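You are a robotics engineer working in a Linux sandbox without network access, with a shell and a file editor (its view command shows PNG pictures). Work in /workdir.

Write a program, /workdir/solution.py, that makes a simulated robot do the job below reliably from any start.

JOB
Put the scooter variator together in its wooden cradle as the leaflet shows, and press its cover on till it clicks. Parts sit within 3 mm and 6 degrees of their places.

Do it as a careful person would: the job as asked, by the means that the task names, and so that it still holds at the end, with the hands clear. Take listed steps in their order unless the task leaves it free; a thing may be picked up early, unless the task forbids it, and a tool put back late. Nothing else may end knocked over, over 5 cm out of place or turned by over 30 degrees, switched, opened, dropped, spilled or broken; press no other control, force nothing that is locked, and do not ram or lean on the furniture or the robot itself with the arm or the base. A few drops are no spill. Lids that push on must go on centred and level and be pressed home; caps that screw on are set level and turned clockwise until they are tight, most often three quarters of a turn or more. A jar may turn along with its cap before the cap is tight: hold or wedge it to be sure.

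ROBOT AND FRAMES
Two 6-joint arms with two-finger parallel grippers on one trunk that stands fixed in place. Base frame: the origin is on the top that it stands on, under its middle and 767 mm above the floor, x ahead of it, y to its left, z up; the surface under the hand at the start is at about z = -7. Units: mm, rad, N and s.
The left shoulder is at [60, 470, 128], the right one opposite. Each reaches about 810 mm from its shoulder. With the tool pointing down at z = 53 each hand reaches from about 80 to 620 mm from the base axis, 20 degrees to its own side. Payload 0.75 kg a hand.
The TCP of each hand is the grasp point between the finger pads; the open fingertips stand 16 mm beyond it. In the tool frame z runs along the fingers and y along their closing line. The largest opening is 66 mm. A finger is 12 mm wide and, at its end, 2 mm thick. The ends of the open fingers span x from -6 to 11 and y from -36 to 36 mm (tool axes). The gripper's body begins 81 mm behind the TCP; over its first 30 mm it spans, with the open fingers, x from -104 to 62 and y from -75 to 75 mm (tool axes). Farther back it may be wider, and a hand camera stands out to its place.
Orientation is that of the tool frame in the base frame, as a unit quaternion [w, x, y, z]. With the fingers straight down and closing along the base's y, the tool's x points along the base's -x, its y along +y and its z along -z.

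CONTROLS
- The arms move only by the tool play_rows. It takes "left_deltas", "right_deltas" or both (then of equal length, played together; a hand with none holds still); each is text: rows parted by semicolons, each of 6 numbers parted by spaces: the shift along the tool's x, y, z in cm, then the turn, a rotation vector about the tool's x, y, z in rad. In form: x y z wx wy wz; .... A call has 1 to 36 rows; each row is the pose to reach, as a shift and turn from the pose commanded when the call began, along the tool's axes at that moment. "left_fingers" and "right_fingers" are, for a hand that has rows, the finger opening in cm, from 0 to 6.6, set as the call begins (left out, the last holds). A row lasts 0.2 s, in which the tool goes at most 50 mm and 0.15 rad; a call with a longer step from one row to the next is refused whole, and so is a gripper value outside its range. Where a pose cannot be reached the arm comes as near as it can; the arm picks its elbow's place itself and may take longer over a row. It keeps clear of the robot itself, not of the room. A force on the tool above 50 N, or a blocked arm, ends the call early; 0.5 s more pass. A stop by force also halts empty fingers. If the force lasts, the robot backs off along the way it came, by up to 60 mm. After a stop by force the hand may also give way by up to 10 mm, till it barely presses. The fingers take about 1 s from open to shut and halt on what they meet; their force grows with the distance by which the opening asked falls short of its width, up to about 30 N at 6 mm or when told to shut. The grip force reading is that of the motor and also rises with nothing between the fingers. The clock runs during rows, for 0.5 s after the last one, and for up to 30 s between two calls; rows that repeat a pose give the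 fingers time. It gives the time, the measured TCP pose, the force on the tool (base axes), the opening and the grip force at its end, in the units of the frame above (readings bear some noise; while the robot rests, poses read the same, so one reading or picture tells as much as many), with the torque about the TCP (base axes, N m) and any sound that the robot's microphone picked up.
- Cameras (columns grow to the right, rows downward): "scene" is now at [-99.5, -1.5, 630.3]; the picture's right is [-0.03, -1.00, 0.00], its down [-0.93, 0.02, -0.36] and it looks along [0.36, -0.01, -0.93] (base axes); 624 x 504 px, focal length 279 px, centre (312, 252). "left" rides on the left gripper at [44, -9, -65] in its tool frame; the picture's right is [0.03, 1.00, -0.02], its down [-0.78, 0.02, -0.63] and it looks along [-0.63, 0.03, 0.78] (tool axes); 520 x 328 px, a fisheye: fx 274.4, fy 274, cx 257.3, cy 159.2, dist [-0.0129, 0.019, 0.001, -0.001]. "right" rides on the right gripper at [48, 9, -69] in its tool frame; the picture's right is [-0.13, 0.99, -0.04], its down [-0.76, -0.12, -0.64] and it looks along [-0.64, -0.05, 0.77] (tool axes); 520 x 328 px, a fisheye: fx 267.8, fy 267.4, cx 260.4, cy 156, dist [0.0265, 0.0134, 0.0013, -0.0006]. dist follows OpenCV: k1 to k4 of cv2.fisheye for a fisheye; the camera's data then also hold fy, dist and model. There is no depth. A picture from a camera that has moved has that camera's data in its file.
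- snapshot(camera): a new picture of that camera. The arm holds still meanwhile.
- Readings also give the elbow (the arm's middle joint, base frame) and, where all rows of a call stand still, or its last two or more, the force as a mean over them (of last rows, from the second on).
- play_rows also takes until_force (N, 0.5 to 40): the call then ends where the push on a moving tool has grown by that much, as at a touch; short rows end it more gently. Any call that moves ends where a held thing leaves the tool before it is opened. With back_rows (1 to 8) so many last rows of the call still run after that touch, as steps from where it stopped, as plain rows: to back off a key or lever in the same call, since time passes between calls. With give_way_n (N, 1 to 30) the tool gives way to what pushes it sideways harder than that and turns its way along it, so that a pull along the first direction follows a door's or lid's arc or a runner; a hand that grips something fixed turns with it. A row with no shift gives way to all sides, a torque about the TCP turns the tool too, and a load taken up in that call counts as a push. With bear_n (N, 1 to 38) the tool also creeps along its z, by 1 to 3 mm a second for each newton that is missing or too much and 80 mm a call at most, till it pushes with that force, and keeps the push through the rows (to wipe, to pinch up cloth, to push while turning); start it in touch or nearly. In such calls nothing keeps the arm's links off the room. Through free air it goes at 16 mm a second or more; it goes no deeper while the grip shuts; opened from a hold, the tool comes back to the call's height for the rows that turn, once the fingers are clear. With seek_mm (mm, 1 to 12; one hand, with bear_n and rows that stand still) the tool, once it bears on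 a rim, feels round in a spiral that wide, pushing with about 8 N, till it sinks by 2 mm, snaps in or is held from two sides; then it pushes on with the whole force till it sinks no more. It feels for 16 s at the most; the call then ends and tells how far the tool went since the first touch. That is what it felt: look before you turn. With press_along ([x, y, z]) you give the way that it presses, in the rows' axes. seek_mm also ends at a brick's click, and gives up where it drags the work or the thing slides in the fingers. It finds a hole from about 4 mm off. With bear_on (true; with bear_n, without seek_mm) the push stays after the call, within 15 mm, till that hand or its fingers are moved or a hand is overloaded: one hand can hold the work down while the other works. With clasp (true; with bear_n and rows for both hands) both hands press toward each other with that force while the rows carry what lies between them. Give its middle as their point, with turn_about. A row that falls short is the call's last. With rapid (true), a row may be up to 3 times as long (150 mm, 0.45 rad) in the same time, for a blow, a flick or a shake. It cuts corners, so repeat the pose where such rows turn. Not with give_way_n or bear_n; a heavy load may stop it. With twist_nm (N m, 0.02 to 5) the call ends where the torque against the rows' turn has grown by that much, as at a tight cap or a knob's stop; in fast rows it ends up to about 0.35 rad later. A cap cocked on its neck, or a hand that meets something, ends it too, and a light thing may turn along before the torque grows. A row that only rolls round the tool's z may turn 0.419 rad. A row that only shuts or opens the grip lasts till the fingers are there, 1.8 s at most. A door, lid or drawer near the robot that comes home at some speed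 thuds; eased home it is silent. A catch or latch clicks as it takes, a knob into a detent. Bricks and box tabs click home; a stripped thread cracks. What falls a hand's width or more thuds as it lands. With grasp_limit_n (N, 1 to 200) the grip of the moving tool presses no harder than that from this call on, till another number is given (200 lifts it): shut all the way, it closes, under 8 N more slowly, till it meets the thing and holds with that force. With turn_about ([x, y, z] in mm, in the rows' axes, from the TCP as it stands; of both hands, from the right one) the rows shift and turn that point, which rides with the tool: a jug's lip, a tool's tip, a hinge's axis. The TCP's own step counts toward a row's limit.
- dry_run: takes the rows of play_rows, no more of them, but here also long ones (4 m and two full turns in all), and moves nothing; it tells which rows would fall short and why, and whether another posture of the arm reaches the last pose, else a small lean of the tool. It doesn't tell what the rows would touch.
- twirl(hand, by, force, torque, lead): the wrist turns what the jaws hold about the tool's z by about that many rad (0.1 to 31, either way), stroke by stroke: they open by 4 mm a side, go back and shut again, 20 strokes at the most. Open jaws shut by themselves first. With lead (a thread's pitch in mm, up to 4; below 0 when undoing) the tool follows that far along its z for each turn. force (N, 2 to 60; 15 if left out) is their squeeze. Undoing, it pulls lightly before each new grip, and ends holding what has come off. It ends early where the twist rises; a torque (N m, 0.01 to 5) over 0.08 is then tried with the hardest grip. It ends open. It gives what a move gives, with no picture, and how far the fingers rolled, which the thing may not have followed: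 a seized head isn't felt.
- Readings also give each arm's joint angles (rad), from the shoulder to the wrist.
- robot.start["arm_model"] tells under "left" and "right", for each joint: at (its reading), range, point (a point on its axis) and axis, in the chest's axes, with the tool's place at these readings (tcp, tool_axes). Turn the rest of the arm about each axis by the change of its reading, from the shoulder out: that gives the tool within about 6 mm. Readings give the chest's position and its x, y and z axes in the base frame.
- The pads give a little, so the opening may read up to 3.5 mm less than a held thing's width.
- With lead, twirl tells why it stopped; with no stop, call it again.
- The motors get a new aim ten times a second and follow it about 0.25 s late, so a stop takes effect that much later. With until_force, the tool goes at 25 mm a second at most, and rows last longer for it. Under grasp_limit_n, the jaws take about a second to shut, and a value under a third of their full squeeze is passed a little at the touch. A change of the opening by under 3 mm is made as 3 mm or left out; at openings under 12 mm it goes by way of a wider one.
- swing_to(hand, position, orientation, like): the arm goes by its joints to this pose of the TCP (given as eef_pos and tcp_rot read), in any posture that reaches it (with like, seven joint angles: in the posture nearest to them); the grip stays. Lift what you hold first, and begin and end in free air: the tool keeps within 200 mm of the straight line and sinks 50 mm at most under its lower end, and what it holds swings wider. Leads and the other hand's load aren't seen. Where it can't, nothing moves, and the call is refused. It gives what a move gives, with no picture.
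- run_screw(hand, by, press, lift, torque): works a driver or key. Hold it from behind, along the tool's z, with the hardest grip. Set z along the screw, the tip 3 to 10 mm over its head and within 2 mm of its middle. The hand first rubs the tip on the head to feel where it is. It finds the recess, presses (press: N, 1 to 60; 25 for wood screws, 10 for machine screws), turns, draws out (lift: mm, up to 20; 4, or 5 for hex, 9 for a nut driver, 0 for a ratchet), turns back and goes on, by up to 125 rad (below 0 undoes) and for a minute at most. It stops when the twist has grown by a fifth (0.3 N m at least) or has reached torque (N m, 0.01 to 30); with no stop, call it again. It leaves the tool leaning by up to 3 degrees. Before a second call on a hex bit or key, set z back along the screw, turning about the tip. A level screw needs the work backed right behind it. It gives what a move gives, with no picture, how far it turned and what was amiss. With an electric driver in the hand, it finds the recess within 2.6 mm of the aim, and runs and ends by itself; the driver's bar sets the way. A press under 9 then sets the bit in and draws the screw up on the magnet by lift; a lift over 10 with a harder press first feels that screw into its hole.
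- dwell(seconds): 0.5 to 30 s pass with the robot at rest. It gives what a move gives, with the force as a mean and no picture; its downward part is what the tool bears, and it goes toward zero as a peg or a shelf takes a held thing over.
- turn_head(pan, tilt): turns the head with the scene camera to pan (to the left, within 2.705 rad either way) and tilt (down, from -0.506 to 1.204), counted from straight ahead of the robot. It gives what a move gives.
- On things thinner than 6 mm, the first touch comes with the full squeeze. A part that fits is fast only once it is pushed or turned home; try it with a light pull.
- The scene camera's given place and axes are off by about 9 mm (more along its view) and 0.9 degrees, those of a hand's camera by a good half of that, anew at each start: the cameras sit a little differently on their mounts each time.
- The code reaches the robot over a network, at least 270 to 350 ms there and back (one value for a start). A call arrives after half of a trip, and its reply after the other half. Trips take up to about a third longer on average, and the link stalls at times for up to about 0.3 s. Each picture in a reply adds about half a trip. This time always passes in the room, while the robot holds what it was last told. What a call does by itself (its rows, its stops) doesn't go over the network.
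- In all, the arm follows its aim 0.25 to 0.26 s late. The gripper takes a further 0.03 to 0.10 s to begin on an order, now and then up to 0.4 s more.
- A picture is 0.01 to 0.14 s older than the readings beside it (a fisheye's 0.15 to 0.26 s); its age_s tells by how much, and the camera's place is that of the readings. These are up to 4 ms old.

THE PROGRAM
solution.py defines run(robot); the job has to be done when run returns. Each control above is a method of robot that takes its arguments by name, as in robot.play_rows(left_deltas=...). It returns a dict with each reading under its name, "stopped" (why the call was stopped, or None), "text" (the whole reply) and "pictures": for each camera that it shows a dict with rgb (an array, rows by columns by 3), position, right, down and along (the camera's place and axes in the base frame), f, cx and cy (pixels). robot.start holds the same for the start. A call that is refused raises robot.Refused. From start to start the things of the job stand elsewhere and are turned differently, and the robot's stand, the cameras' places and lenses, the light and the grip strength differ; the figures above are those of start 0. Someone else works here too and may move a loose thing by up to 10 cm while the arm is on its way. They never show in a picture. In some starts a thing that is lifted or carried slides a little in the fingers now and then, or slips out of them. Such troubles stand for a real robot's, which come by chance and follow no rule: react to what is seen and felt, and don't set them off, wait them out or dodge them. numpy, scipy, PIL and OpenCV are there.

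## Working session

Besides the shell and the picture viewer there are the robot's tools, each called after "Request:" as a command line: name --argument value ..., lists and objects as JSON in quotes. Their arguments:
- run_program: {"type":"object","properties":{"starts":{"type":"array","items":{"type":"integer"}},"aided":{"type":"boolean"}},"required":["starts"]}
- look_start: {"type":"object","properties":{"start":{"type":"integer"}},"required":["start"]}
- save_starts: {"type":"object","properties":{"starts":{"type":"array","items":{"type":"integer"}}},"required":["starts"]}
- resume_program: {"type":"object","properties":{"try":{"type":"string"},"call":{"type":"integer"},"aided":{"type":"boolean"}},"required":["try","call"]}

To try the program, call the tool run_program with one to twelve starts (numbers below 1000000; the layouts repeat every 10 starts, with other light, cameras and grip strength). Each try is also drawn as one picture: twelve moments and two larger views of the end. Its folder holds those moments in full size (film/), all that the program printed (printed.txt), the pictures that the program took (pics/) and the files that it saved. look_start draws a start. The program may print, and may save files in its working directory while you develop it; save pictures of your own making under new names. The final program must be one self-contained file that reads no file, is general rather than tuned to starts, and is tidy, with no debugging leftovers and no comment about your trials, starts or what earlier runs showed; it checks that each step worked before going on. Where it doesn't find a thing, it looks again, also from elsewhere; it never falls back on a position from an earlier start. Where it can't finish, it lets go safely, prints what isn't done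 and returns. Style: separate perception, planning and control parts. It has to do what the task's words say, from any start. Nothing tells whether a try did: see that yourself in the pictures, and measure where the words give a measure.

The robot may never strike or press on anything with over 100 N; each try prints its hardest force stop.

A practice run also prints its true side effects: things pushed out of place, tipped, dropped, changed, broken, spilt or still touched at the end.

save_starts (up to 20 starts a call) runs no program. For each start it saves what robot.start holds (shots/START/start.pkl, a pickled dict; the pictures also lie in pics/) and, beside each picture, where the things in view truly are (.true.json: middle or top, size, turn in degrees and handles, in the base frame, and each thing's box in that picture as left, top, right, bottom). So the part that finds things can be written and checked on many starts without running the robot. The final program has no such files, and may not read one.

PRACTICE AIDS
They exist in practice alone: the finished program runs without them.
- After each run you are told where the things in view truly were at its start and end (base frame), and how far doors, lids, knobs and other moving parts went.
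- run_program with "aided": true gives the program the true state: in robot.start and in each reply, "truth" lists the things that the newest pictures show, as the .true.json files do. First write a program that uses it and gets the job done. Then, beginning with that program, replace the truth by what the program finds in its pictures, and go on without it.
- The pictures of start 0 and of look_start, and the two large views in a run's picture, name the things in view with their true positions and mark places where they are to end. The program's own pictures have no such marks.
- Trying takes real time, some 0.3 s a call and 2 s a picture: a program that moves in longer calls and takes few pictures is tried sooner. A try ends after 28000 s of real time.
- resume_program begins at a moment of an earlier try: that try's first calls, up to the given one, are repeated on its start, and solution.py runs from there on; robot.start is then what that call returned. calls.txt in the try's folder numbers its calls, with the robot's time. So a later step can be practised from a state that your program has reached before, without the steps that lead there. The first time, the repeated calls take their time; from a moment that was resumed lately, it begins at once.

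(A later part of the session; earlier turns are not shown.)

View /workdir/runs/013_start48/film.png

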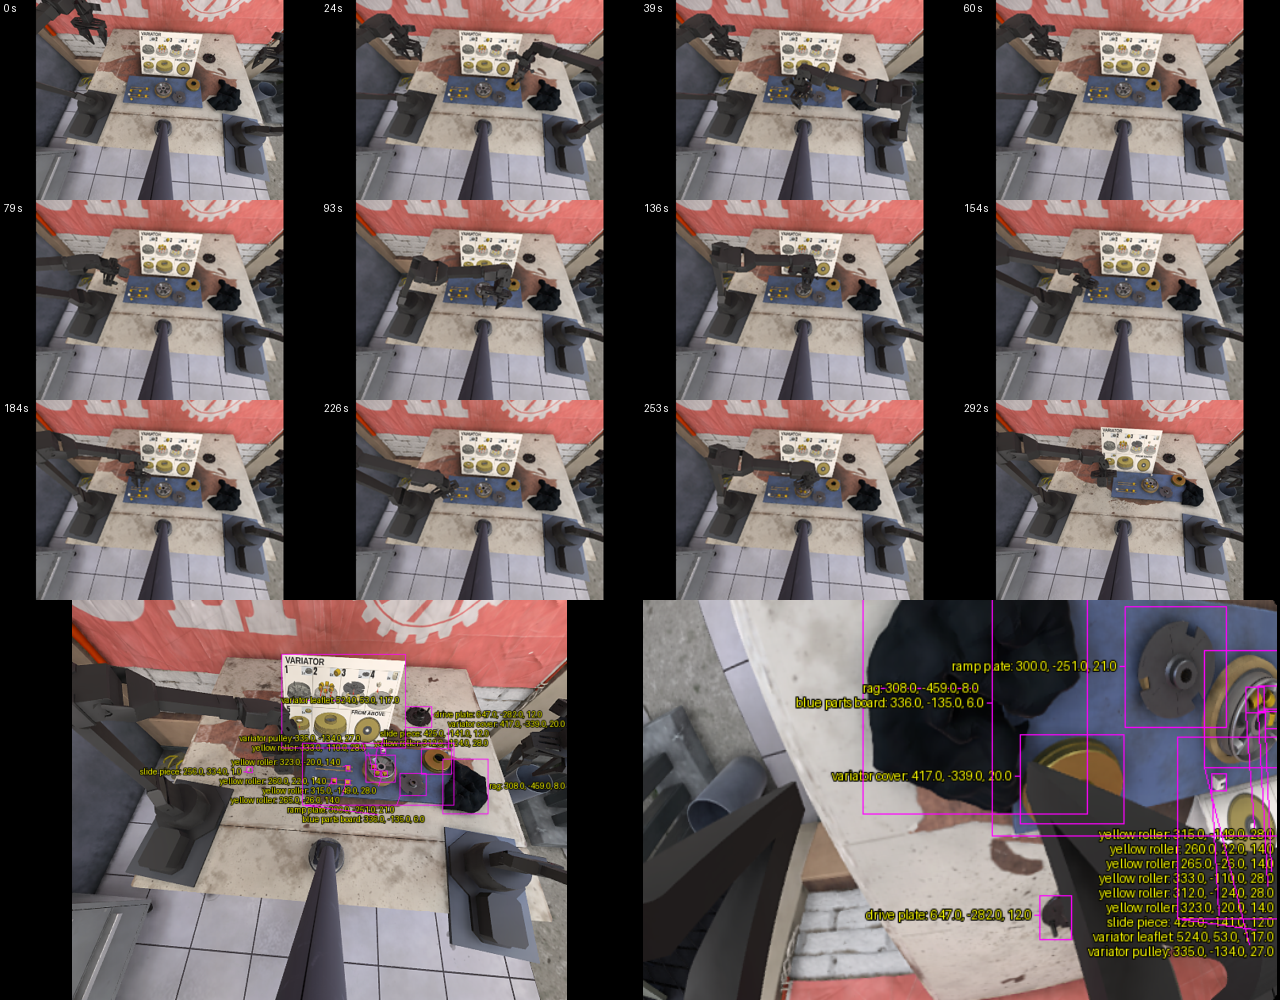

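```bash
cd /workdir && wc -l src/* dev/*.py dev/*.sh && ls runs | tail -30
```

```text
    32 src/00_head.py
   105 src/10_geometry.py
   327 src/15_shapes.py
   137 src/20_views.py
   102 src/25_fit.py
    54 src/28_bench.py
   167 src/30_calibration.py
   149 src/35_find.py
   120 src/50_plan.py
    65 src/55_transfer.py
   106 src/60_arm.py
   135 src/70_job.py
    28 dev/base0.py
    57 dev/base1.py
    91 dev/cal1.py
    20 dev/cal1b.py
    46 dev/cal1c.py
     6 dev/cal2.py
    32 dev/cal3.py
    20 dev/det.py
    39 dev/dims.py
    47 dev/errfit.py
    36 dev/fing.py
    11 dev/fr.py
    74 dev/hooks.py
    11 dev/kin0.py
    42 dev/lib.py
    17 dev/mkcal.py
    28 dev/mont.py
    12 dev/plot.py
    27 dev/prof.py
   101 dev/sfm.py
    11 dev/t.py
    15 dev/t2.py
    25 dev/x1.py
    35 dev/x2.py
    38 dev/x3.py
     3 dev/build.sh
     3 dev/resume.sh
  2374 total
005_start3
005_start4
006_start0
007_start20
008_start20
009_start20
009_start30
009_start40
010_start20
010_start30
011_start21
011_start22
011_start23
011_start24
011_start26
011_start28
012_start31
012_start32
012_start33
012_start34
012_start35
012_start36
012_start37
012_start38
012_start39
012_start50
012_start53
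012_start60
013_start45
013_start48
```

```bash
cd /workdir && cat src/00_head.py src/10_geometry.py src/15_shapes.py
```

```text
"""Assembles a scooter variator: six rollers, the ramp plate, three slide pieces and the cover.

The arms first survey the bench, and the survey pictures calibrate their joints and cameras.
Every part is then found by fitting its edge model to hand-camera pictures: where it lies,
how it sits in the fingers, and how it has come to rest in the pulley.

Units are mm, rad and N. Poses are 4 x 4 matrices, in the base frame unless named otherwise.
"""
import itertools
from dataclasses import dataclass, field
from functools import cache, cached_property

import cv2
import numpy as np
from scipy import ndimage
from scipy.optimize import least_squares
from scipy.spatial import ConvexHull
from scipy.spatial.transform import Rotation

HANDS = ("left", "right")
DEG = np.pi / 180
X, Y, Z = np.eye(3)


class Setback(Exception):
    """An attempt went wrong; it may be made again after a fresh look."""


class Unfinished(Exception):
    """A step of the job can't be completed."""


# ======================================================================================
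# Geometry
# ======================================================================================

def pose_of(rotation=np.eye(3), position=(0, 0, 0)):
    pose = np.eye(4)
    pose[:3, :3], pose[:3, 3] = rotation, position
    return pose


def shift(x=0.0, y=0.0, z=0.0):
    return pose_of(position=(x, y, z))


def turn(axis, angle):
    return pose_of(cv2.Rodrigues(np.asarray(axis, float) * angle)[0])


def twist(step):
    """The pose made of a shift step[:3] and a rotation vector step[3:6]."""
    return shift(*step[:3]) @ turn(step[3:6], 1.0)


def untwist(pose):
    return np.r_[pose[:3, 3], Rotation.from_matrix(pose[:3, :3]).as_rotvec()]


def inverse(pose):
    return pose_of(pose[:3, :3].T, -pose[:3, :3].T @ pose[:3, 3])


def apply(pose, points):
    return np.asarray(points, float) @ pose[:3, :3].T + pose[:3, 3]


def length(vectors):
    return np.linalg.norm(vectors, axis=-1)


def unit(vectors):
    return vectors / (length(vectors)[..., None] + 1e-12)


def wrap(angle, period=2 * np.pi):
    return (angle + period / 2) % period - period / 2


def heading(vector):
    return np.arctan2(vector[1], vector[0])


def angle_between(a, b):
    return np.arccos(np.clip(unit(a) @ unit(b), -1, 1))


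def grid(*axes):
    """All combinations of the given values, one to a row."""
    return np.stack(np.meshgrid(*axes, indexing="ij"), -1).reshape(-1, len(axes)).astype(float)


class Chain:
    """Kinematics of one arm: waist, shoulder, elbow and a spherical wrist."""

    def __init__(self, start, hand):
        model = start["arm_model"][hand]
        self.used = [k for k, axis in enumerate(model["axis"]) if any(axis)]
        to_zero, points, axes = np.eye(4), [], []
        for k in self.used:
            point, axis = np.array(model["point"][k]), unit(np.array(model["axis"][k]))
            points.append(apply(to_zero, point))
            axes.append(to_zero[:3, :3] @ axis)
            to_zero = to_zero @ shift(*point) @ turn(axis, -model["at"][k]) @ shift(*-point)
        self.signs = np.sign(np.sum(axes, axis=1))
        self.low, self.high = np.sort(np.array(model["range"])[self.used].T * self.signs, axis=0)
        chest = np.round(start["chest position"])
        self.shoulder = chest + points[1]
        self.upper = (points[2] - points[1]) * (1, 0, 1)
        self.fore = length(points[4] - points[2])
        self.hand = length(apply(to_zero, model["tcp"]) - points[4])
        axes = Rotation.from_matrix(np.transpose(model["tool_axes"])).as_matrix()
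        self.start_pose = pose_of(axes, chest + model["tcp"])

    def forward(self, joints):
        a = joints
        elbow = shift(*self.shoulder) @ turn(Z, a[0]) @ turn(Y, a[1]) @ shift(*self.upper)
        wrist = elbow @ turn(Y, a[2]) @ shift(z=self.fore)
        return wrist @ turn(Z, a[3]) @ turn(Y, a[4]) @ turn(Z, a[5]) @ shift(z=self.hand)

    def solve(self, pose):
        """Joint angles for a tool pose, elbow up; a pose too far away stretches the arm."""
        wrist = pose[:3, 3] - self.hand * pose[:3, 2] - self.shoulder
        upper, crook = length(self.upper), np.arctan2(self.upper[0], self.upper[2])
        cosine = (wrist @ wrist - upper ** 2 - self.fore ** 2) / (2 * upper * self.fore)
        bend = np.arccos(np.clip(cosine, -1, 1))
        inner = np.arctan2(self.fore * np.sin(bend), upper + self.fore * np.cos(bend))
        waist, lift = heading(wrist), np.arctan2(length(wrist[:2]), wrist[2]) - inner - crook
        m = (turn(Z, waist) @ turn(Y, lift + bend + crook))[:3, :3].T @ pose[:3, :3]
        return np.array([waist, lift, bend + crook, np.arctan2(m[1, 2], m[0, 2]),
                         np.arccos(np.clip(m[2, 2], -1, 1)), np.arctan2(m[2, 1], -m[2, 0])])

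    def room(self, joints):
        """The angle left to the nearest joint limit or singular posture."""
        return min(*(joints - self.low), *(self.high - joints), joints[2] - 0.4, joints[4] - 0.2)


# ======================================================================================
# Models of the parts and the hand
#
# Edges are arrays with a point and its tangent in each row. Bulk is a list of rough blocks
# for the hands to keep off. The sizes are nominal: one scale factor, measured on the
# pulley, applies to all parts.
# ======================================================================================

SKIN = 0.2      # solids are this much smaller than their edges, so as not to hide them


def lines(*corners, spacing=0.8):
    """Edge samples along a chain of straight lines."""
    rows = []
    for a, b in itertools.pairwise(np.array(corners, float)):
        count = max(1, round(length(b - a) / spacing))
        rows += [np.r_[a + (b - a) * (k + 1) / (count + 1), unit(b - a)] for k in range(count)]
    return np.array(rows)


def ring(radius, z, count, start=0.0, end=2 * np.pi):
    """Edge samples along an arc about the z axis."""
    angles = start + (np.arange(count) + 0.5) / count * (end - start)
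    cos, sin, flat = np.cos(angles), np.sin(angles), np.zeros(count)
    return np.c_[radius * cos, radius * sin, flat + z, -sin, cos, flat]


def flanks(eye, radius, bottom, top):
    """The two outlines of a cylinder about the z axis, as seen from eye."""
    spread = np.arccos(min(1.0, radius / (length(eye[:2]) + 1e-9)))
    edge = lines((radius, 0, bottom), (radius, 0, top))
    return np.vstack([turned(edge, turn(Z, heading(eye) + side * spread)) for side in (1, -1)])


def turned(edges, pose):
    return apply(pose, edges.reshape(-1, 3)).reshape(-1, 6)


def around(edges, count):
    return np.vstack([turned(edges, turn(Z, 2 * np.pi * k / count)) for k in range(count)])


def mirrored(*edges):
    return np.vstack([*edges, np.vstack(edges) * (1, -1, 1, 1, -1, 1)])


def sector(points, count):
    """Radius, then x and |y| within the nearest of count equal sectors, then z."""
    radius = np.hypot(points[..., 0], points[..., 1])
    angle = wrap(np.arctan2(points[..., 1], points[..., 0]), 2 * np.pi / count)
    return radius, radius * np.cos(angle), np.abs(radius * np.sin(angle)), points[..., 2]


def within(values, low, high):
    return (values > low + SKIN) & (values < high - SKIN)


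def block(half_x, half_y, bottom, top, pose=np.eye(4), rounding=0.0, bore=-np.inf):
    half = np.array([half_x, half_y, (top - bottom) / 2])
    return inverse(pose @ shift(z=(bottom + top) / 2)), half, rounding, bore


def drum(radius, bottom, top, pose=np.eye(4), bore=-np.inf):
    return block(0, 0, bottom, top, pose, radius, bore)


def spun(period, step, *poses):
    """The given poses, each turned about z in steps (degrees)."""
    return [turn(Z, angle * DEG) @ pose for pose in poses for angle in np.arange(0, period, step)]


class Shape:
    """What has only bulk; the parts add their edges and tell which points they hide."""

    def __init__(self, *bulk):
        self.bulk = bulk or getattr(self, "bulk", ())

    def outlines(self, eye):
        return np.zeros((0, 6))

    def contains(self, points):
        return np.zeros(points.shape[:-1], bool)


class Board(Shape):
    """Origin in the middle of the top, x toward the leaflet."""
    half_x, half_y, thickness = 109.5, 267.0, 10.0
    bulk = [block(half_x, half_y, -thickness, 0),
            *[block(2.2, 68, 0, 3, shift(x, 162)) for x in (8, -9.7, -48.6, -67)]]

    @cached_property
    def edges(self):
        x, y = self.half_x, self.half_y
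        return mirrored(lines((-x, 0, 0), (-x, y, 0), (x, y, 0), (x, 0, 0), spacing=5))


class Pulley(Shape):
    """Origin on the top of the hub, x toward one of the three guide ribs."""
    name = "pulley"
    bore, hub, rim_inner, rim_outer, rim_top = 9.67, 15.8, 45.16, 47.73, 2.13
    wedge_top, channel = -6.8, 8.7
    rib_inner, rib_outer, rib_half, rib_top, rib_ridge = 36.6, 45.2, 1.85, 9.6, 0.9
    cradle_inner, cradle_outer, cradle_top = 51.28, 61.0, -17.26
    height = 30.7
    count, girth, rests = 1, cradle_outer, spun(120, 6, shift(z=height))
    bulk = [drum(cradle_outer, -height, cradle_top), drum(cradle_inner, cradle_top, -10),
            drum(rim_inner, -20, wedge_top), drum(hub, -20, 0),
            drum(rim_outer + 0.5, cradle_top, rim_top, bore=rim_inner),
            *[block(4.5, 1.8, 0, 10.2, pose=turn(Z, k * 120 * DEG) @ shift(41)) for k in range(3)]]

    @cached_property
    def edges(self):
        wedge = turned(mirrored(lines((18, self.channel, self.wedge_top),
                                      (42, self.channel, self.wedge_top), spacing=2)), turn(Z, 30 * DEG))
        rib = mirrored(lines((self.rib_inner, self.rib_half, -6), (self.rib_inner, self.rib_half, 7.5)),
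                       lines((self.rib_outer, self.rib_half, 3), (self.rib_outer, self.rib_half, 7.5)),
                       lines((37.5, self.rib_ridge, self.rib_top), (44, self.rib_ridge, self.rib_top)))
        return np.vstack([ring(self.bore, 0, 48), ring(self.hub, 0, 60), around(wedge, 6), around(rib, 3),
                          ring(self.rim_inner, self.rim_top, 96), ring(self.rim_outer, self.rim_top, 96),
                          ring(self.cradle_inner, self.cradle_top, 96)])

    def outlines(self, eye):
        return flanks(eye, self.hub, -6, 0)

    def contains(self, points):
        r, x, y, z = sector(points, 3)
        across = sector(apply(turn(Z, 30 * DEG), points), 6)[2]
        return (within(r, self.bore, self.hub) & (z < -SKIN)
                | within(r, self.rim_inner, self.rim_outer) & (z < self.rim_top - SKIN)
                | within(x, self.rib_inner, self.rib_outer) & (y < self.rib_half - SKIN) & (z < 8.5)
                | (r < self.rim_inner) & (across > self.channel) & (z < self.wedge_top - SKIN)
                | within(r, self.rim_inner, self.cradle_outer) & (z < self.cradle_top - SKIN))


class Roller(Shape):
    """Origin in the middle, y along the axis."""
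    name = "roller"
    radius, half, bevel, core = 8.65, 6.8, 0.55, 6.2
    to_axis = turn(X, -90 * DEG)
    count, girth, rests = 6, 7.5, spun(180, 15, shift(z=radius)) + [shift(z=half) @ to_axis]
    bulk = [drum(radius, -half, half, to_axis)]
    seats = spun(360, 60, turn(Z, 30 * DEG) @ shift(25, 0, -9))
    twins = spun(360, 180, *[turn(Y, angle * DEG) for angle in range(-70, 71, 10)])
    grips = [(Y, 2 * half), *[(pose[:3, 0], 17.3) for pose in twins[::4]]]

    @cached_property
    def edges(self):
        face = np.vstack([ring(self.radius - self.bevel / 2, self.half - self.bevel / 2, 48),
                          ring(self.core, self.half, 24)])
        return mirrored(turned(face, self.to_axis))

    def outlines(self, eye):
        return turned(flanks(apply(inverse(self.to_axis), eye), self.radius, -5.5, 5.5), self.to_axis)

    def contains(self, points):
        radial = np.hypot(points[..., 0], points[..., 2]) - self.radius
        axial = np.abs(points[..., 1]) - self.half
        return (radial < -SKIN) & (axial < -SKIN) & (radial + axial < -self.bevel - SKIN)


class Plate(Shape):
    """Origin in the middle of the underside, x toward one of the three notches."""
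    name = "ramp plate"
    radius, thickness, notch_floor, notch_half = 44.3, 2.0, 33.0, 5.66
    bore, hub, hub_shoulder, hub_face, height, fillet = 6.16, 13.1, 10.2, 12.3, 11.5, 16.2
    count, girth, rests = 1, radius, spun(120, 6, shift(z=10), shift())
    bulk = [drum(radius, 0, thickness), drum(hub, 0, height)]
    seats, twins = [shift()], spun(360, 120, shift())
    pinch, grips = 7.4, [(pose[:3, 0], 26.2) for pose in spun(180, 15, shift())]

    @cached_property
    def edges(self):
        gap, top = np.arcsin(self.notch_half / self.radius), self.thickness
        notch = mirrored(lines((self.notch_floor, 0, top), (self.notch_floor, self.notch_half, top),
                               (self.radius - 0.5, self.notch_half, top), spacing=0.6))
        rim = [ring(self.radius, z, 36, gap, 120 * DEG - gap) for z in (0, top)]
        return np.vstack([around(np.vstack([notch, *rim]), 3), ring(self.bore, self.height, 36),
                          ring(self.hub_face, self.height, 30), ring(self.fillet, top, 30)])

    def outlines(self, eye):
        return flanks(eye, self.hub, 5, self.hub_shoulder)

    def contains(self, points):
        r, x, y, z = sector(points, 3)
        notch = (x > self.notch_floor - SKIN) & (y < self.notch_half + SKIN)
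        return ((r < self.radius - SKIN) & within(z, 0, self.thickness) & ~notch
                | (r < self.hub - SKIN) & within(z, 0, self.height))


class Slide(Shape):
    """A U-shaped head on a narrower stem. Origin in the middle, z to the head, x out of the slot."""
    name = "slide piece"
    half_x, half_y, half_z = 6.2, 7.35, 7.24
    shoulder, stem_back, stem_half, slot_floor, slot_half, bevel = -1.5, -4.3, 5.55, -1.06, 1.94, 1.0
    count, girth = 3, 7.5
    rests = spun(360, 15, shift(z=half_z), shift(z=half_z) @ turn(Y, np.pi),
                  shift(z=half_x) @ turn(Y, np.pi / 2), shift(z=half_x) @ turn(Y, -np.pi / 2),
                  shift(z=half_y) @ turn(X, np.pi / 2), shift(z=half_y) @ turn(X, -np.pi / 2))
    bulk = [block(half_x, half_y, -half_z, half_z)]
    seats, twins = spun(360, 120, shift(37.4, 0, 3.5)), [shift()]
    pinch, grips = 2.9, [(Y, 2 * half_y), (X, 2 * half_x), (Z, 2 * half_z)]

    @cached_property
    def edges(self):
        x, y, z, slot = self.half_x, self.half_y, self.half_z, self.slot_half
        neck, back, stem, bevel = self.shoulder, self.stem_back, self.stem_half, self.bevel
        posts = [(-x, y, neck, z), (x, y, neck, z), (x, slot, 1 - z, z),
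                 (back, stem, 1 - z, neck), (x, stem, 1 - z, neck)]
        return mirrored(
            lines((-x, 0, z), (-x, y, z), (x, y, z), (x, slot, z),
                  (self.slot_floor, slot, z), (self.slot_floor, 0, z)),
            lines((-x, 0, neck), (-x, y, neck), (x, y, neck), (x, stem, neck),
                  (back, stem, neck), (back, 0, neck)),
            lines((back + bevel, 0, -z), (back + bevel, stem - bevel, -z), (x, stem - bevel, -z),
                  (x, slot, -z), (self.slot_floor, slot, -z), (self.slot_floor, 0, -z)),
            *[lines((a, b, low), (a, b, high)) for a, b, low, high in posts])

    def contains(self, points):
        x, y, z = points[..., 0], np.abs(points[..., 1]), points[..., 2]
        head = (x > SKIN - self.half_x) & (y < self.half_y - SKIN) & (z > self.shoulder + SKIN)
        stem = (x > self.stem_back + self.bevel) & (y < self.stem_half - self.bevel)
        slot = (x > self.slot_floor - SKIN) & (y < self.slot_half + SKIN)
        return (head | stem) & ~slot & (x < self.half_x - SKIN) & within(z, -self.half_z, self.half_z)


class Cover(Shape):
    """Origin in the middle of the skirt's lower edge."""
    name = "cover"
    neck_inner, neck, height, roof, roof_radius = 16.75, 18.0, 28.7, 19.25, 45.56
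    wall, wall_top, skirt, skirt_top, radius = 46.7, 18.0, 49.2, 8.9, 49.5
    count, girth, rests = 1, 48.0, [shift()]
    bulk = [drum(radius, 0, roof), drum(neck, 0, height)]
    seats, twins = [shift(z=-5)], spun(360, 15, shift())
    pinch, grips = 23.2, [(pose[:3, 0], 36.0) for pose in spun(180, 15, shift())]

    @cached_property
    def edges(self):
        return np.vstack([ring(self.neck_inner, self.height, 60), ring(self.neck, self.roof, 40),
                          ring(self.roof_radius, self.roof, 90), ring(self.skirt, self.skirt_top, 60),
                          ring(self.wall, self.wall_top, 60), ring(self.radius, 0, 90)])

    def outlines(self, eye):
        return flanks(eye, self.neck, self.roof + 1, self.height - 1)

    def contains(self, points):
        r, z = np.hypot(points[..., 0], points[..., 1]), points[..., 2]
        return ((r < self.neck - SKIN) & within(z, 0, self.height)
                | (r < self.wall - SKIN) & within(z, 0, self.roof)
                | (r < self.skirt - SKIN) & within(z, 0, self.skirt_top))


class Fingers(Shape):
    """Two wedges that meet at their tips, in the tool frame."""
    tips = np.array([3.3, 0.25, 16.0])

    def __init__(self, opening):
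        super().__init__()
        self.half = opening / 2

    def section(self, depth):
        """The corners of the finger on the +y side, this far behind its tip."""
        bulge = np.interp(depth, (0, 55, 62, 70, 80), (0, 0, 4, 5, 1))
        back, front = -2 - 0.39 * depth, 8.5 + 0.27 * depth + bulge
        inner, outer = self.half + 0.11 * depth, self.half + min(1.8 + 0.47 * depth, 31)
        return np.array([(x, y, self.tips[2] - depth) for x, y in
                         ((back, inner), (front, inner), (front, outer), (back, outer))])

    @cached_property
    def edges(self):
        outline = np.vstack([lines((-19.72, 5.05, -34.57), (-1.62, 0, 15.43), spacing=2),
                             lines((-0.5, 0, 15.43), (7, 0, 15.43), spacing=0.5),
                             lines((8.42, 2.24, 14.43), (13.0, 12.41, -8.57), spacing=1)])
        return mirrored(outline + (0, self.half, 0, 0, 0, 0)) + (0, self.tips[1], 0, 0, 0, 0)

    @cached_property
    def surface(self):
        """Points all over the hand: fingers, finger rail, the two cameras and the wrist."""
        rims = [lines(*self.section(depth), self.section(depth)[0], spacing=3 + depth / 4)[:, :3]
                for depth in (0, 5, 10, 16, 24, 36, 50, 70)]
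        corners = [self.section(depth) for depth in (0, 3, 6, 10, 15, 20, 28, 36, 46, 58, 70)]
        blocks = [grid((-25, 0, 25), (50, 75), (-66, -95)), grid((38, 64), (0, 24), (-60, -92)),
                  grid((-107, -85, -60), (0, 24), (-92,)), grid((-117,), (0, 24), (-120,)),
                  grid((-80, -40, 0, 40), (0, 40), (-140,)), grid((-45, 0, 45), (0, 45), (-180, -230))]
        side = np.vstack([*rims, *corners, *blocks])
        return np.vstack([side, side * (1, -1, 1)])


BOARD, PULLEY, ROLLER, PLATE, SLIDE, COVER = Board(), Pulley(), Roller(), Plate(), Slide(), Cover()


@dataclass(eq=False)
class Thing:
    """A shape at a pose; match tells how well its edges were borne out, from 0 to 1."""
    shape: object
    pose: np.ndarray
    scale: float = 1.0
    match: float = 0.0
    evidence: float = 0.0

    @property
    def position(self):
        return self.pose[:3, 3]

    def at(self, pose):
        return Thing(self.shape, pose, self.scale)

    def to_base(self, points):
        return apply(self.pose, np.asarray(points, float) * self.scale)

    def to_own(self, points):
        return apply(inverse(self.pose), points) / self.scale

    def contains(self, points):
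        return self.shape.contains(self.to_own(points))

    def distance(self, points):
        """How far points are from the thing's bulk; below zero inside it."""
        own, nearest = self.to_own(points), np.inf
        for to_block, half, rounding, bore in self.shape.bulk:
            over = np.abs(apply(to_block, own)) - half
            beside = length(np.maximum(over[..., :2], 0)) + np.minimum(over[..., :2].max(-1), 0) - rounding
            beside = np.maximum(beside, bore - length(over[..., :2]))
            outside = np.hypot(np.maximum(beside, 0), np.maximum(over[..., 2], 0))
            nearest = np.minimum(nearest, outside + np.minimum(np.maximum(beside, over[..., 2]), 0))
        return nearest * self.scale
```

```bash
cd /workdir && cat src/20_views.py src/25_fit.py src/28_bench.py src/35_find.py
```

```text
# ======================================================================================
# Perception: pictures
# ======================================================================================

def sample(image, pixels):
    """Bilinear image values at pixel positions of any shape (..., 2)."""
    flat = np.asarray(pixels, np.float32).reshape(-1, 2)
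    padded = np.zeros((len(flat) // 1024 + 1, 1024, 2), np.float32)
    padded.reshape(-1, 2)[:len(flat)] = flat
    values = cv2.remap(image, padded, None, cv2.INTER_LINEAR)
    values = values.reshape(-1, *image.shape[2:])[:len(flat)]
    return values.reshape(pixels.shape[:-1] + image.shape[2:])


def blur(image, sigma):
    return cv2.GaussianBlur(image.astype(np.float32), (0, 0), sigma)


def gradients(image, sigma):
    """Colour change per pixel, rightward and downward."""
    soft = blur(image, sigma)
    return [cv2.Scharr(soft, -1, *order, scale=1 / 32) for order in ((1, 0), (0, 1))]


def disc(radius):
    return cv2.getStructuringElement(cv2.MORPH_ELLIPSE, (2 * radius + 1, 2 * radius + 1))


def told_camera_pose(picture):
    axes = np.transpose([picture["right"], picture["down"], picture["along"]])
    return pose_of(Rotation.from_matrix(axes).as_matrix(), picture["position"])


class Lens:
    """A pinhole or fisheye projection."""

    def __init__(self, picture):
        self.focal = np.array([picture["f"], picture.get("fy", picture["f"])])
        self.centre = np.array([picture["cx"], picture["cy"]])
        self.fisheye = picture.get("model") == "fisheye"
        self.terms = [*picture["dist"][::-1], 1.0] if self.fisheye else None

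    def project(self, points):
        radius = np.hypot(points[..., 0], points[..., 1]) + 1e-9
        angle = np.minimum(np.arctan2(radius, points[..., 2]), 1.5)
        reach = angle * np.polyval(self.terms, angle ** 2) if self.fisheye else np.tan(angle)
        return points[..., :2] * (reach / radius)[..., None] * self.focal + self.centre

    def rays(self, pixels):
        flat = (np.asarray(pixels, float) - self.centre) / self.focal
        reach = length(flat) + 1e-9
        angle = reach if self.fisheye else np.arctan(reach)
        for _ in range(8 if self.fisheye else 0):
            angle = reach / np.polyval(self.terms, angle ** 2)
        return np.concatenate([flat * (np.sin(angle) / reach)[..., None], np.cos(angle)[..., None]], -1)


class View:
    """A picture with the pose of its camera; for a hand camera also the state of that hand."""

    def __init__(self, picture, rig=None, joints=None, opening=None):
        self.rgb, self.lens = np.ascontiguousarray(picture["rgb"]), Lens(picture)
        self.picture, self.rig, self.joints, self.opening = picture, rig, joints, opening
        self.camera = told_camera_pose(picture)
        if rig:
            self.place()

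    def place(self):
        """Takes over the present calibration of the arm."""
        self.tool = self.rig.tool_pose(self.joints)
        self.camera = self.tool @ self.rig.mount
        vars(self).pop("clear", None)

    @property
    def eye(self):
        return self.camera[:3, 3]

    def project(self, points):
        return self.lens.project((points - self.eye) @ self.camera[:3, :3])

    def rays(self, pixels):
        return self.lens.rays(pixels) @ self.camera[:3, :3].T

    def on_level(self, pixels, height):
        """Where the pixels' rays meet a level plane."""
        rays = self.rays(pixels)
        return self.eye + rays * ((height - self.eye[2]) / np.minimum(rays[..., 2], -0.05))[..., None]

    @cached_property
    def evened(self):
        """The picture with its contrast evened out between light and dark."""
        return np.sqrt(self.rgb + np.float32(16)) * 24

    @cached_property
    def gradients(self):
        return gradients(self.evened, 0.7)

    @cached_property
    def grain(self):
        """The size of the gradient where the picture shows nothing but noise."""
        right, down = self.gradients
        return 1.0 + float(np.percentile(np.hypot(length(right), length(down))[:120], 25))

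    @cached_property
    def edge_field(self):
        return edge_field(*self.gradients, 2.5 * self.grain)

    @cached_property
    def clear(self):
        """1 where the picture shows the room, 0 on the fingers and along the border."""
        mask = np.zeros(self.rgb.shape[:2], np.float32)
        mask[1:-1, 1:-1] = 1
        if self.rig:
            sections = np.array([Fingers(self.opening).section(depth) for depth in range(0, 96, 5)])
            for side in (1, -1):
                pixels = np.round(self.project(apply(self.tool, sections * (1, side, 1)))).astype(np.int32)
                for pair in itertools.pairwise(pixels):
                    cv2.fillConvexPoly(mask, cv2.convexHull(np.vstack(pair)), 0)
        return cv2.erode(mask, disc(2))

    def shows(self, points):
        return sample(self.clear, self.project(np.asarray(points, float))) > 0.99

    def edge_strength(self, pixels, normals):
        """How much more the colour changes along the given directions than across them."""
        right, down = (sample(gradient, pixels) for gradient in self.gradients)
        cos, sin = normals[..., :1], normals[..., 1:]
        excess = (right * cos + down * sin) ** 2 - (down * cos - right * sin) ** 2
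        return np.sqrt(np.maximum(excess.sum(-1), 0))


def edge_field(right, down, floor):
    """Edge directions as vectors of twice the angle; of length 1 where contrast is well over floor."""
    xx, yy, xy = (right * right).sum(-1), (down * down).sum(-1), (right * down).sum(-1)
    return np.dstack([xx - yy, 2 * xy]) / (xx + yy + floor ** 2)[..., None]


# ======================================================================================
# Perception: fitting edge models
# ======================================================================================

SIGHT_STEPS = np.r_[0.5, np.arange(1, 12), np.arange(12, 48, 1.6)]


def visible_edges(thing, view, blockers=()):
    """Points, pixels, picture normals and pixels per mm of the edge samples that a view shows."""
    edges = np.vstack([thing.shape.edges, thing.shape.outlines(thing.to_own(view.eye))])
    edges = edges[view.shows(thing.to_base(edges[:, :3]))]
    points = thing.to_base(edges[:, :3])
    sight = points[:, None] + unit(view.eye - points)[:, None] * SIGHT_STEPS[:, None]
    free = ~np.any([body.contains(sight).any(1) for body in (thing, *blockers)], axis=0)
    points, tangents = points[free], edges[free, 3:] @ thing.pose[:3, :3].T
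    pixels = view.project(points)
    along = view.project(points + 0.5 * tangents) - view.project(points - 0.5 * tangents)
    return points, pixels, unit(along)[:, ::-1] * (1, -1), length(along)


def doubled(normals):
    return np.c_[normals[:, 0] ** 2 - normals[:, 1] ** 2, 2 * normals[:, 0] * normals[:, 1]]


def nearest_edges(view, pixels, normals, reach):
    """For each sample, how far along its normal the picture's edge lies, and how sure that is."""
    offsets = np.arange(-reach - 0.5, reach + 0.6, 0.5)
    profile = view.edge_strength(pixels[:, None] + normals[:, None] * offsets[:, None], normals[:, None])
    before, here, after = profile[:, :-2], profile[:, 1:-1], profile[:, 2:]
    appeal = np.sqrt(here) * ((here > before) & (here >= after)) * np.exp(-(offsets[1:-1] / reach) ** 2)
    best = np.arange(len(pixels)), appeal.argmax(1)
    before, here, after = before[best], here[best], after[best]
    between = 0.25 * (after - before) / np.maximum(2 * here - before - after, 1e-6)
    sureness = (appeal[best] > 0) * here ** 2 / (here ** 2 + (3 * view.grain) ** 2)
    return offsets[1:-1][best[1]] + np.clip(between, -0.25, 0.25), sureness


def assess(thing, views, blockers=()):
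    """Sets the share of the thing's edges that the views bear out, and the evidence for it."""
    agreed = total = 0.0
    for view in views:
        _, pixels, normals, lengths = visible_edges(thing, view, blockers)
        agreed += (sample(view.edge_field, pixels) * doubled(normals)).sum(1) @ lengths
        total += lengths.sum()
    thing.match, thing.evidence = agreed / max(total, 25.0), agreed - 0.3 * total
    return thing


def fit(guess, views, freedom, reaches=(4, 3, 2, 1.5, 1.5), blockers=(), axes=np.eye(3), prior=None):
    """Moves a thing until its edges lie on those of the views.

    freedom gives the likely departure from prior (by default the guess): three shifts and
    three turns along axes, and optionally the scale.
    """
    freedom = np.r_[freedom, 0.0][:7]
    prior, thing = prior or guess, guess.at(guess.pose)
    for reach in reaches:
        rows, misses, weights = [], [], []
        for view in views:
            points, pixels, normals, _ = visible_edges(thing, view, blockers)
            miss, sureness = nearest_edges(view, pixels, normals, reach)
            pull = np.stack([((view.project(points + 0.1 * e) - pixels) * normals).sum(1) * 10
                             for e in np.eye(3)], 1)
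            lever = points - thing.position
            rows.append(np.c_[pull @ axes, np.cross(lever, pull) @ axes, (pull * lever).sum(1)])
            misses.append(miss)
            weights.append(sureness)
        rows, misses, weights = np.vstack(rows) * freedom, np.hstack(misses), np.hstack(weights)
        gone = np.r_[(thing.position - prior.position) @ axes,
                     untwist(thing.pose @ inverse(prior.pose))[3:] @ axes, thing.scale / prior.scale - 1]
        gone, step = gone / np.where(freedom > 0, freedom, np.inf), np.zeros(7)
        for tolerance in (reach, reach / 2, reach / 3):
            weighted = rows.T * (weights / (1 + ((misses - rows @ step) / tolerance) ** 2))
            step = np.linalg.solve(weighted @ rows + np.eye(7), weighted @ misses - gone)
        step = step * freedom
        rotation = turn(axes @ step[3:6], 1.0)[:3, :3] @ thing.pose[:3, :3]
        thing = Thing(thing.shape, pose_of(rotation, thing.position + axes @ step[:3]),
                      thing.scale * (1 + step[6]))
    return assess(thing, views, blockers)


def sweep(guesses, views, offsets, softness=1.0, blockers=()):
    """Tries each guess at each offset; returns the guesses at their best offsets, best first."""
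    fields = [blur(view.edge_field, softness) for view in views]
    found = []
    for guess in guesses:
        votes = np.zeros(len(offsets))
        for view, soft in zip(views, fields):
            points, _, normals, lengths = (part[::2] for part in visible_edges(guess, view, blockers))
            moved = sample(soft, view.project(points + offsets[:, None]))
            votes += ((moved * doubled(normals)).sum(-1) - 0.2) @ lengths
        found.append(guess.at(shift(*offsets[votes.argmax()]) @ guess.pose))
        found[-1].evidence = votes.max()
    return sorted(found, key=lambda thing: -thing.evidence)


def level_offsets(radius, step):
    steps = np.arange(-np.floor(radius / step), np.floor(radius / step) + 1) * step
    offsets = grid(steps, steps, [0])
    return offsets[length(offsets) <= radius + 0.01]


# ======================================================================================
# Perception: the bench
# ======================================================================================

class Bench:
    """What is known of the work place: the board, the fixtures round it and the parts."""

    def __init__(self, board, shoulders):
        self.board, self.table = board, board.position[2] - BOARD.thickness
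        self.pulley, self.loose, self.fitted = None, [], []
        feet = [shift(*shoulder[:2]) for shoulder in shoulders]
        self.fixtures = [Thing(Shape(drum(55, -10, 25), drum(35, 0, 700),
                                     *[block(115, 115, -10, 20, pose=foot) for foot in feet],
                                     *[drum(85, 0, 170, foot) for foot in feet]), np.eye(4))]

    @property
    def leaflet(self):
        """The space kept free for the leaflet, which leans back from the board's far edge."""
        lean = shift(BOARD.half_x + 2) @ turn(Y, 33 * DEG) @ shift(40)
        return Thing(Shape(block(40, 255, -40, 350, pose=lean)), self.board.pose, self.board.scale)

    @property
    def parts(self):
        return [*filter(None, [self.pulley]), *self.fitted, *self.loose]

    def others(self, part):
        """The parts near enough to hide the given one."""
        return [other for other in self.parts if other is not part and other.distance(part.position) < 70]

    def off_board(self, points):
        """How far points lie outside the board's outline; below zero within it."""
        return (np.abs(self.board.to_own(points)[..., :2]) - (BOARD.half_x, BOARD.half_y)).max(-1)

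    def level(self, points):
        """The height of the board or the table under points."""
        return np.where(self.off_board(points) < 0, self.board.position[2], self.table)

    def ground(self, cell, middle=None, reach=130):
        """A map of points on the board and the table: all round the board, or round a point."""
        xs, ys = np.arange(-300, 190, cell), np.arange(-420, 480, cell)
        if middle is not None:
            xs, ys = apply(inverse(self.board.pose), middle)[:2, None] + np.arange(-reach, reach, cell)
        points = apply(self.board.pose, grid(xs, ys, [0])).reshape(len(xs), len(ys), 3)
        points[..., 2] = self.level(points)
        return points

    def distance(self, points, ignore=()):
        """How far points are from everything but the ignored things."""
        bodies = [self.board, self.leaflet, *self.fixtures]
        bodies += [part for part in self.parts if length(points - part.position).min() < 110]
        return np.min([points[..., 2] - self.table,
                       *[body.distance(points) for body in bodies if body not in ignore]], axis=0)


# ======================================================================================
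# Perception: finding the parts
# ======================================================================================

def overhead(views, points):
    """Colours and edge field of the views merged on a map; what lies at its points comes out sharp."""
    colours, edges = (np.zeros((*points.shape[:2], depth), np.float32) for depth in (3, 2))
    total = 1e-6
    for view in views:
        pixels, sight = view.project(points), view.eye - points
        weight = np.clip(unit(sight)[..., 2] - 0.4, 0, 1) * (200 / length(sight)) ** 4
        weight = np.float32(weight * (sample(view.clear, pixels) > 0.99))[..., None]
        image = sample(view.evened, pixels)
        colours += weight * image
        edges += weight * edge_field(*gradients(image, 0.6), 2.5 * view.grain)
        total = total + weight
    return colours / total, edges / (total + 0.03)


def roundness(edges, radius, width):
    """For each cell of an edge field, the share of a circle round it that runs along edges."""
    steps = np.arange(-int(radius + 2 * width), int(radius + 2 * width) + 1)
    spokes = grid(steps, steps)[:, ::-1]
    band = np.exp(-0.5 * ((length(spokes) - radius) / width) ** 2)
    kernels = (doubled(unit(spokes)).T * band / band.sum()).reshape(2, len(steps), len(steps))
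    return sum(cv2.filter2D(edges[..., k], -1, kernels[k]) for k in (0, 1))


def peaks(score, points, floor, spacing):
    """The points at which a map's score is highest within spacing cells, best first."""
    found = (score > floor) & (score == cv2.dilate(score, disc(spacing)))
    return points[found][np.argsort(-score[found])]


def likely_spots(shape, scale, colours, edges, points):
    """Points of a merged map that have the shape's girth and, for small parts, its colour."""
    cell = length(points[1, 0, :2] - points[0, 0, :2])
    score = np.maximum(roundness(edges, shape.girth * scale / cell, (1 + shape.girth / 40) / cell), 0)
    if shape is ROLLER:
        yellow = blur(colours[..., :2].min(2) - colours[..., 2], 3 / cell)
        score *= np.clip(cv2.morphologyEx(yellow, cv2.MORPH_TOPHAT, disc(round(15 / cell))) / 90, 0, 1) ** 2
    if shape is SLIDE:
        white = blur(colours.min(2), 0.8)
        lighter = np.minimum(white - 2.0 * cv2.medianBlur(np.uint8(white / 2), round(14 / cell) * 2 + 1),
                             cv2.morphologyEx(white, cv2.MORPH_TOPHAT, disc(round(10 / cell))))
        angular = blur(length(edges), 4 / cell) - length(blur(edges, 4 / cell)) / 2
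        score = angular * np.sqrt(blur(np.maximum(lighter, 0), 3.5 / cell) / 100)
    return peaks(score, points, 0.12, round(shape.girth / cell))


def best_views(views, point, blockers, count=4):
    """Near views of a point, from different sides."""
    def hidden(view):
        sight = point + np.outer(np.arange(10, 120, 3), unit(view.eye - point))
        return any(body.contains(sight).any() for body in blockers)

    def appeal(view):
        novelty = min([0.7, *(angle_between(view.eye - point, other.eye - point) for other in chosen)])
        return (0.4 + novelty) / length(view.eye - point) ** 2

    chosen, rest = [], [view for view in views if view.shows(point) and unit(view.eye - point)[2] > 0.35
                        and not hidden(view)]
    while rest and len(chosen) < count:
        chosen.append(rest.pop(np.argmax([appeal(view) for view in rest])))
    return chosen


def locate(shape, scale, ground, views, blockers=(), radius=6.5):
    """The way of resting near a point on the ground that the views bear out best."""
    guesses = [Thing(shape, pose_of(rest[:3, :3], ground + scale * rest[:3, 3]), scale) for rest in shape.rests]
    rivals = []
    for guess in sweep(guesses, views, level_offsets(radius, 1.5), 1.0, blockers):
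        if len(rivals) < 6 and all(length(untwist(inverse(rival.pose) @ guess.pose)[3:]) > 0.6 for rival in rivals):
            rivals.append(guess)
    fits = [fit(guess, views, (3, 3, 2, 0.02, 0.02, 0.2), (3, 2, 1.5, 1.5), blockers) for guess in rivals]
    fits.sort(key=lambda thing: -thing.evidence)
    fits[0].second = fits[1].evidence if len(fits) > 1 else 0
    return fits[0]


FOUND = 0.36        # the least match that counts as seeing a part
MAP_HEIGHT = 13.5   # all parts have their widest outline at about this height


def find_board(views, height):
    """The blue patch whose outline comes closest to a rectangle of the board's size."""
    cell, best = 2.0, None
    plane = grid(np.arange(-100, 700, cell), np.arange(-600, 600, cell), [height]).reshape(-1, int(1200 / cell), 3)
    blueness = blur(np.log1p(overhead(views, plane)[0]) @ np.float32([-2, 0, 2]), 1.0)
    for threshold in np.arange(-0.2, 1.0, 0.04):
        mask = cv2.morphologyEx(np.uint8(blueness > threshold), cv2.MORPH_OPEN, disc(1))
        for outline in cv2.findContours(mask, cv2.RETR_EXTERNAL, cv2.CHAIN_APPROX_SIMPLE)[0]:
            if cv2.contourArea(outline) * cell ** 2 < BOARD.half_x * BOARD.half_y:
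                continue
            corners = cv2.boxPoints(cv2.minAreaRect(outline))[:, ::-1] * cell + plane[0, 0, :2]
            short, long = sorted(np.diff(corners[:3], axis=0), key=length)
            scales = np.array([length(short) / BOARD.half_x, length(long) / BOARD.half_y]) / 2
            filled = cv2.contourArea(cv2.convexHull(outline)) * cell ** 2 / length(short) / length(long)
            match = 1 - np.abs(np.log(scales)).sum() - 3 * (1 - filled)
            if match > (best.match if best else 0.65):
                pose = shift(*corners.mean(0), height) @ turn(Z, wrap(heading(short), np.pi))
                best = Thing(BOARD, pose, scales[1], match)
    return best


def measure_board(bench, views):
    """Finds the exact place of the board, and from its size that of the parts."""
    rough = find_board(views, bench.table + BOARD.thickness) or bench.board
    fits = [fit(Thing(BOARD, rough.pose, rough.scale + more), views, (5, 5, 1, 0, 0, 0.02, 0.03), (8, 6, 4, 3, 2, 1.5))
            for more in (0, 0.015, 0.03)]
    bench.board = max(fits, key=lambda board: board.match)
    if bench.board.match < FOUND:
        raise Unfinished("the parts board was not found")


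def find_pulley(bench, views):
    points = bench.ground(1.25, bench.board.position) + MAP_HEIGHT * Z
    for spot in likely_spots(PULLEY, bench.board.scale, *overhead(views, points), points)[:3]:
        seeing = best_views(views, spot, (), 10)
        pulley = locate(PULLEY, bench.board.scale, spot - MAP_HEIGHT * Z, seeing[:5])
        if pulley.match > FOUND:
            return fit(pulley, seeing, (2, 2, 2, 0.005, 0.005, 0.05, 0.003))
    raise Unfinished("the pulley was not found")


def take_stock(bench, views, middle=None):
    """Strikes out the loose parts that have gone, and adds those that have turned up."""
    points = bench.ground(1.25, middle) + MAP_HEIGHT * Z
    merged, scale = overhead(views, points), bench.pulley.scale
    for part in list(bench.loose):
        seeing = best_views(views, part.position, bench.others(part))
        if len(seeing) > 1 and (middle is None or length((part.position - middle)[:2]) < 70):
            if fit(part, seeing, (1, 1, 1, 0.01, 0.01, 0.05), (3, 2, 1.5), bench.others(part)).match < FOUND:
                bench.loose.remove(part)
    for shape in (COVER, PLATE, ROLLER, SLIDE):
        missing = shape.count - sum(part.shape is shape for part in bench.parts)
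        tries = missing + 8 if missing > 0 else int(shape.count > 1)
        for spot in likely_spots(shape, scale, *merged, points):
            near = [part for part in bench.parts if part.distance(spot) < 70]
            if tries and bench.distance(spot[None])[0] > 2 and (seeing := best_views(views, spot, near)):
                tries -= 1
                part = locate(shape, scale, spot - MAP_HEIGHT * Z, seeing, near)
                LOG('   cand',shape.name,spot,len(seeing),round(part.match,2))
                if part.match > FOUND + 0.15 * (len(seeing) < 2):
                    bench.loose.append(part)
                    missing -= 1
                    tries *= missing != 0
```

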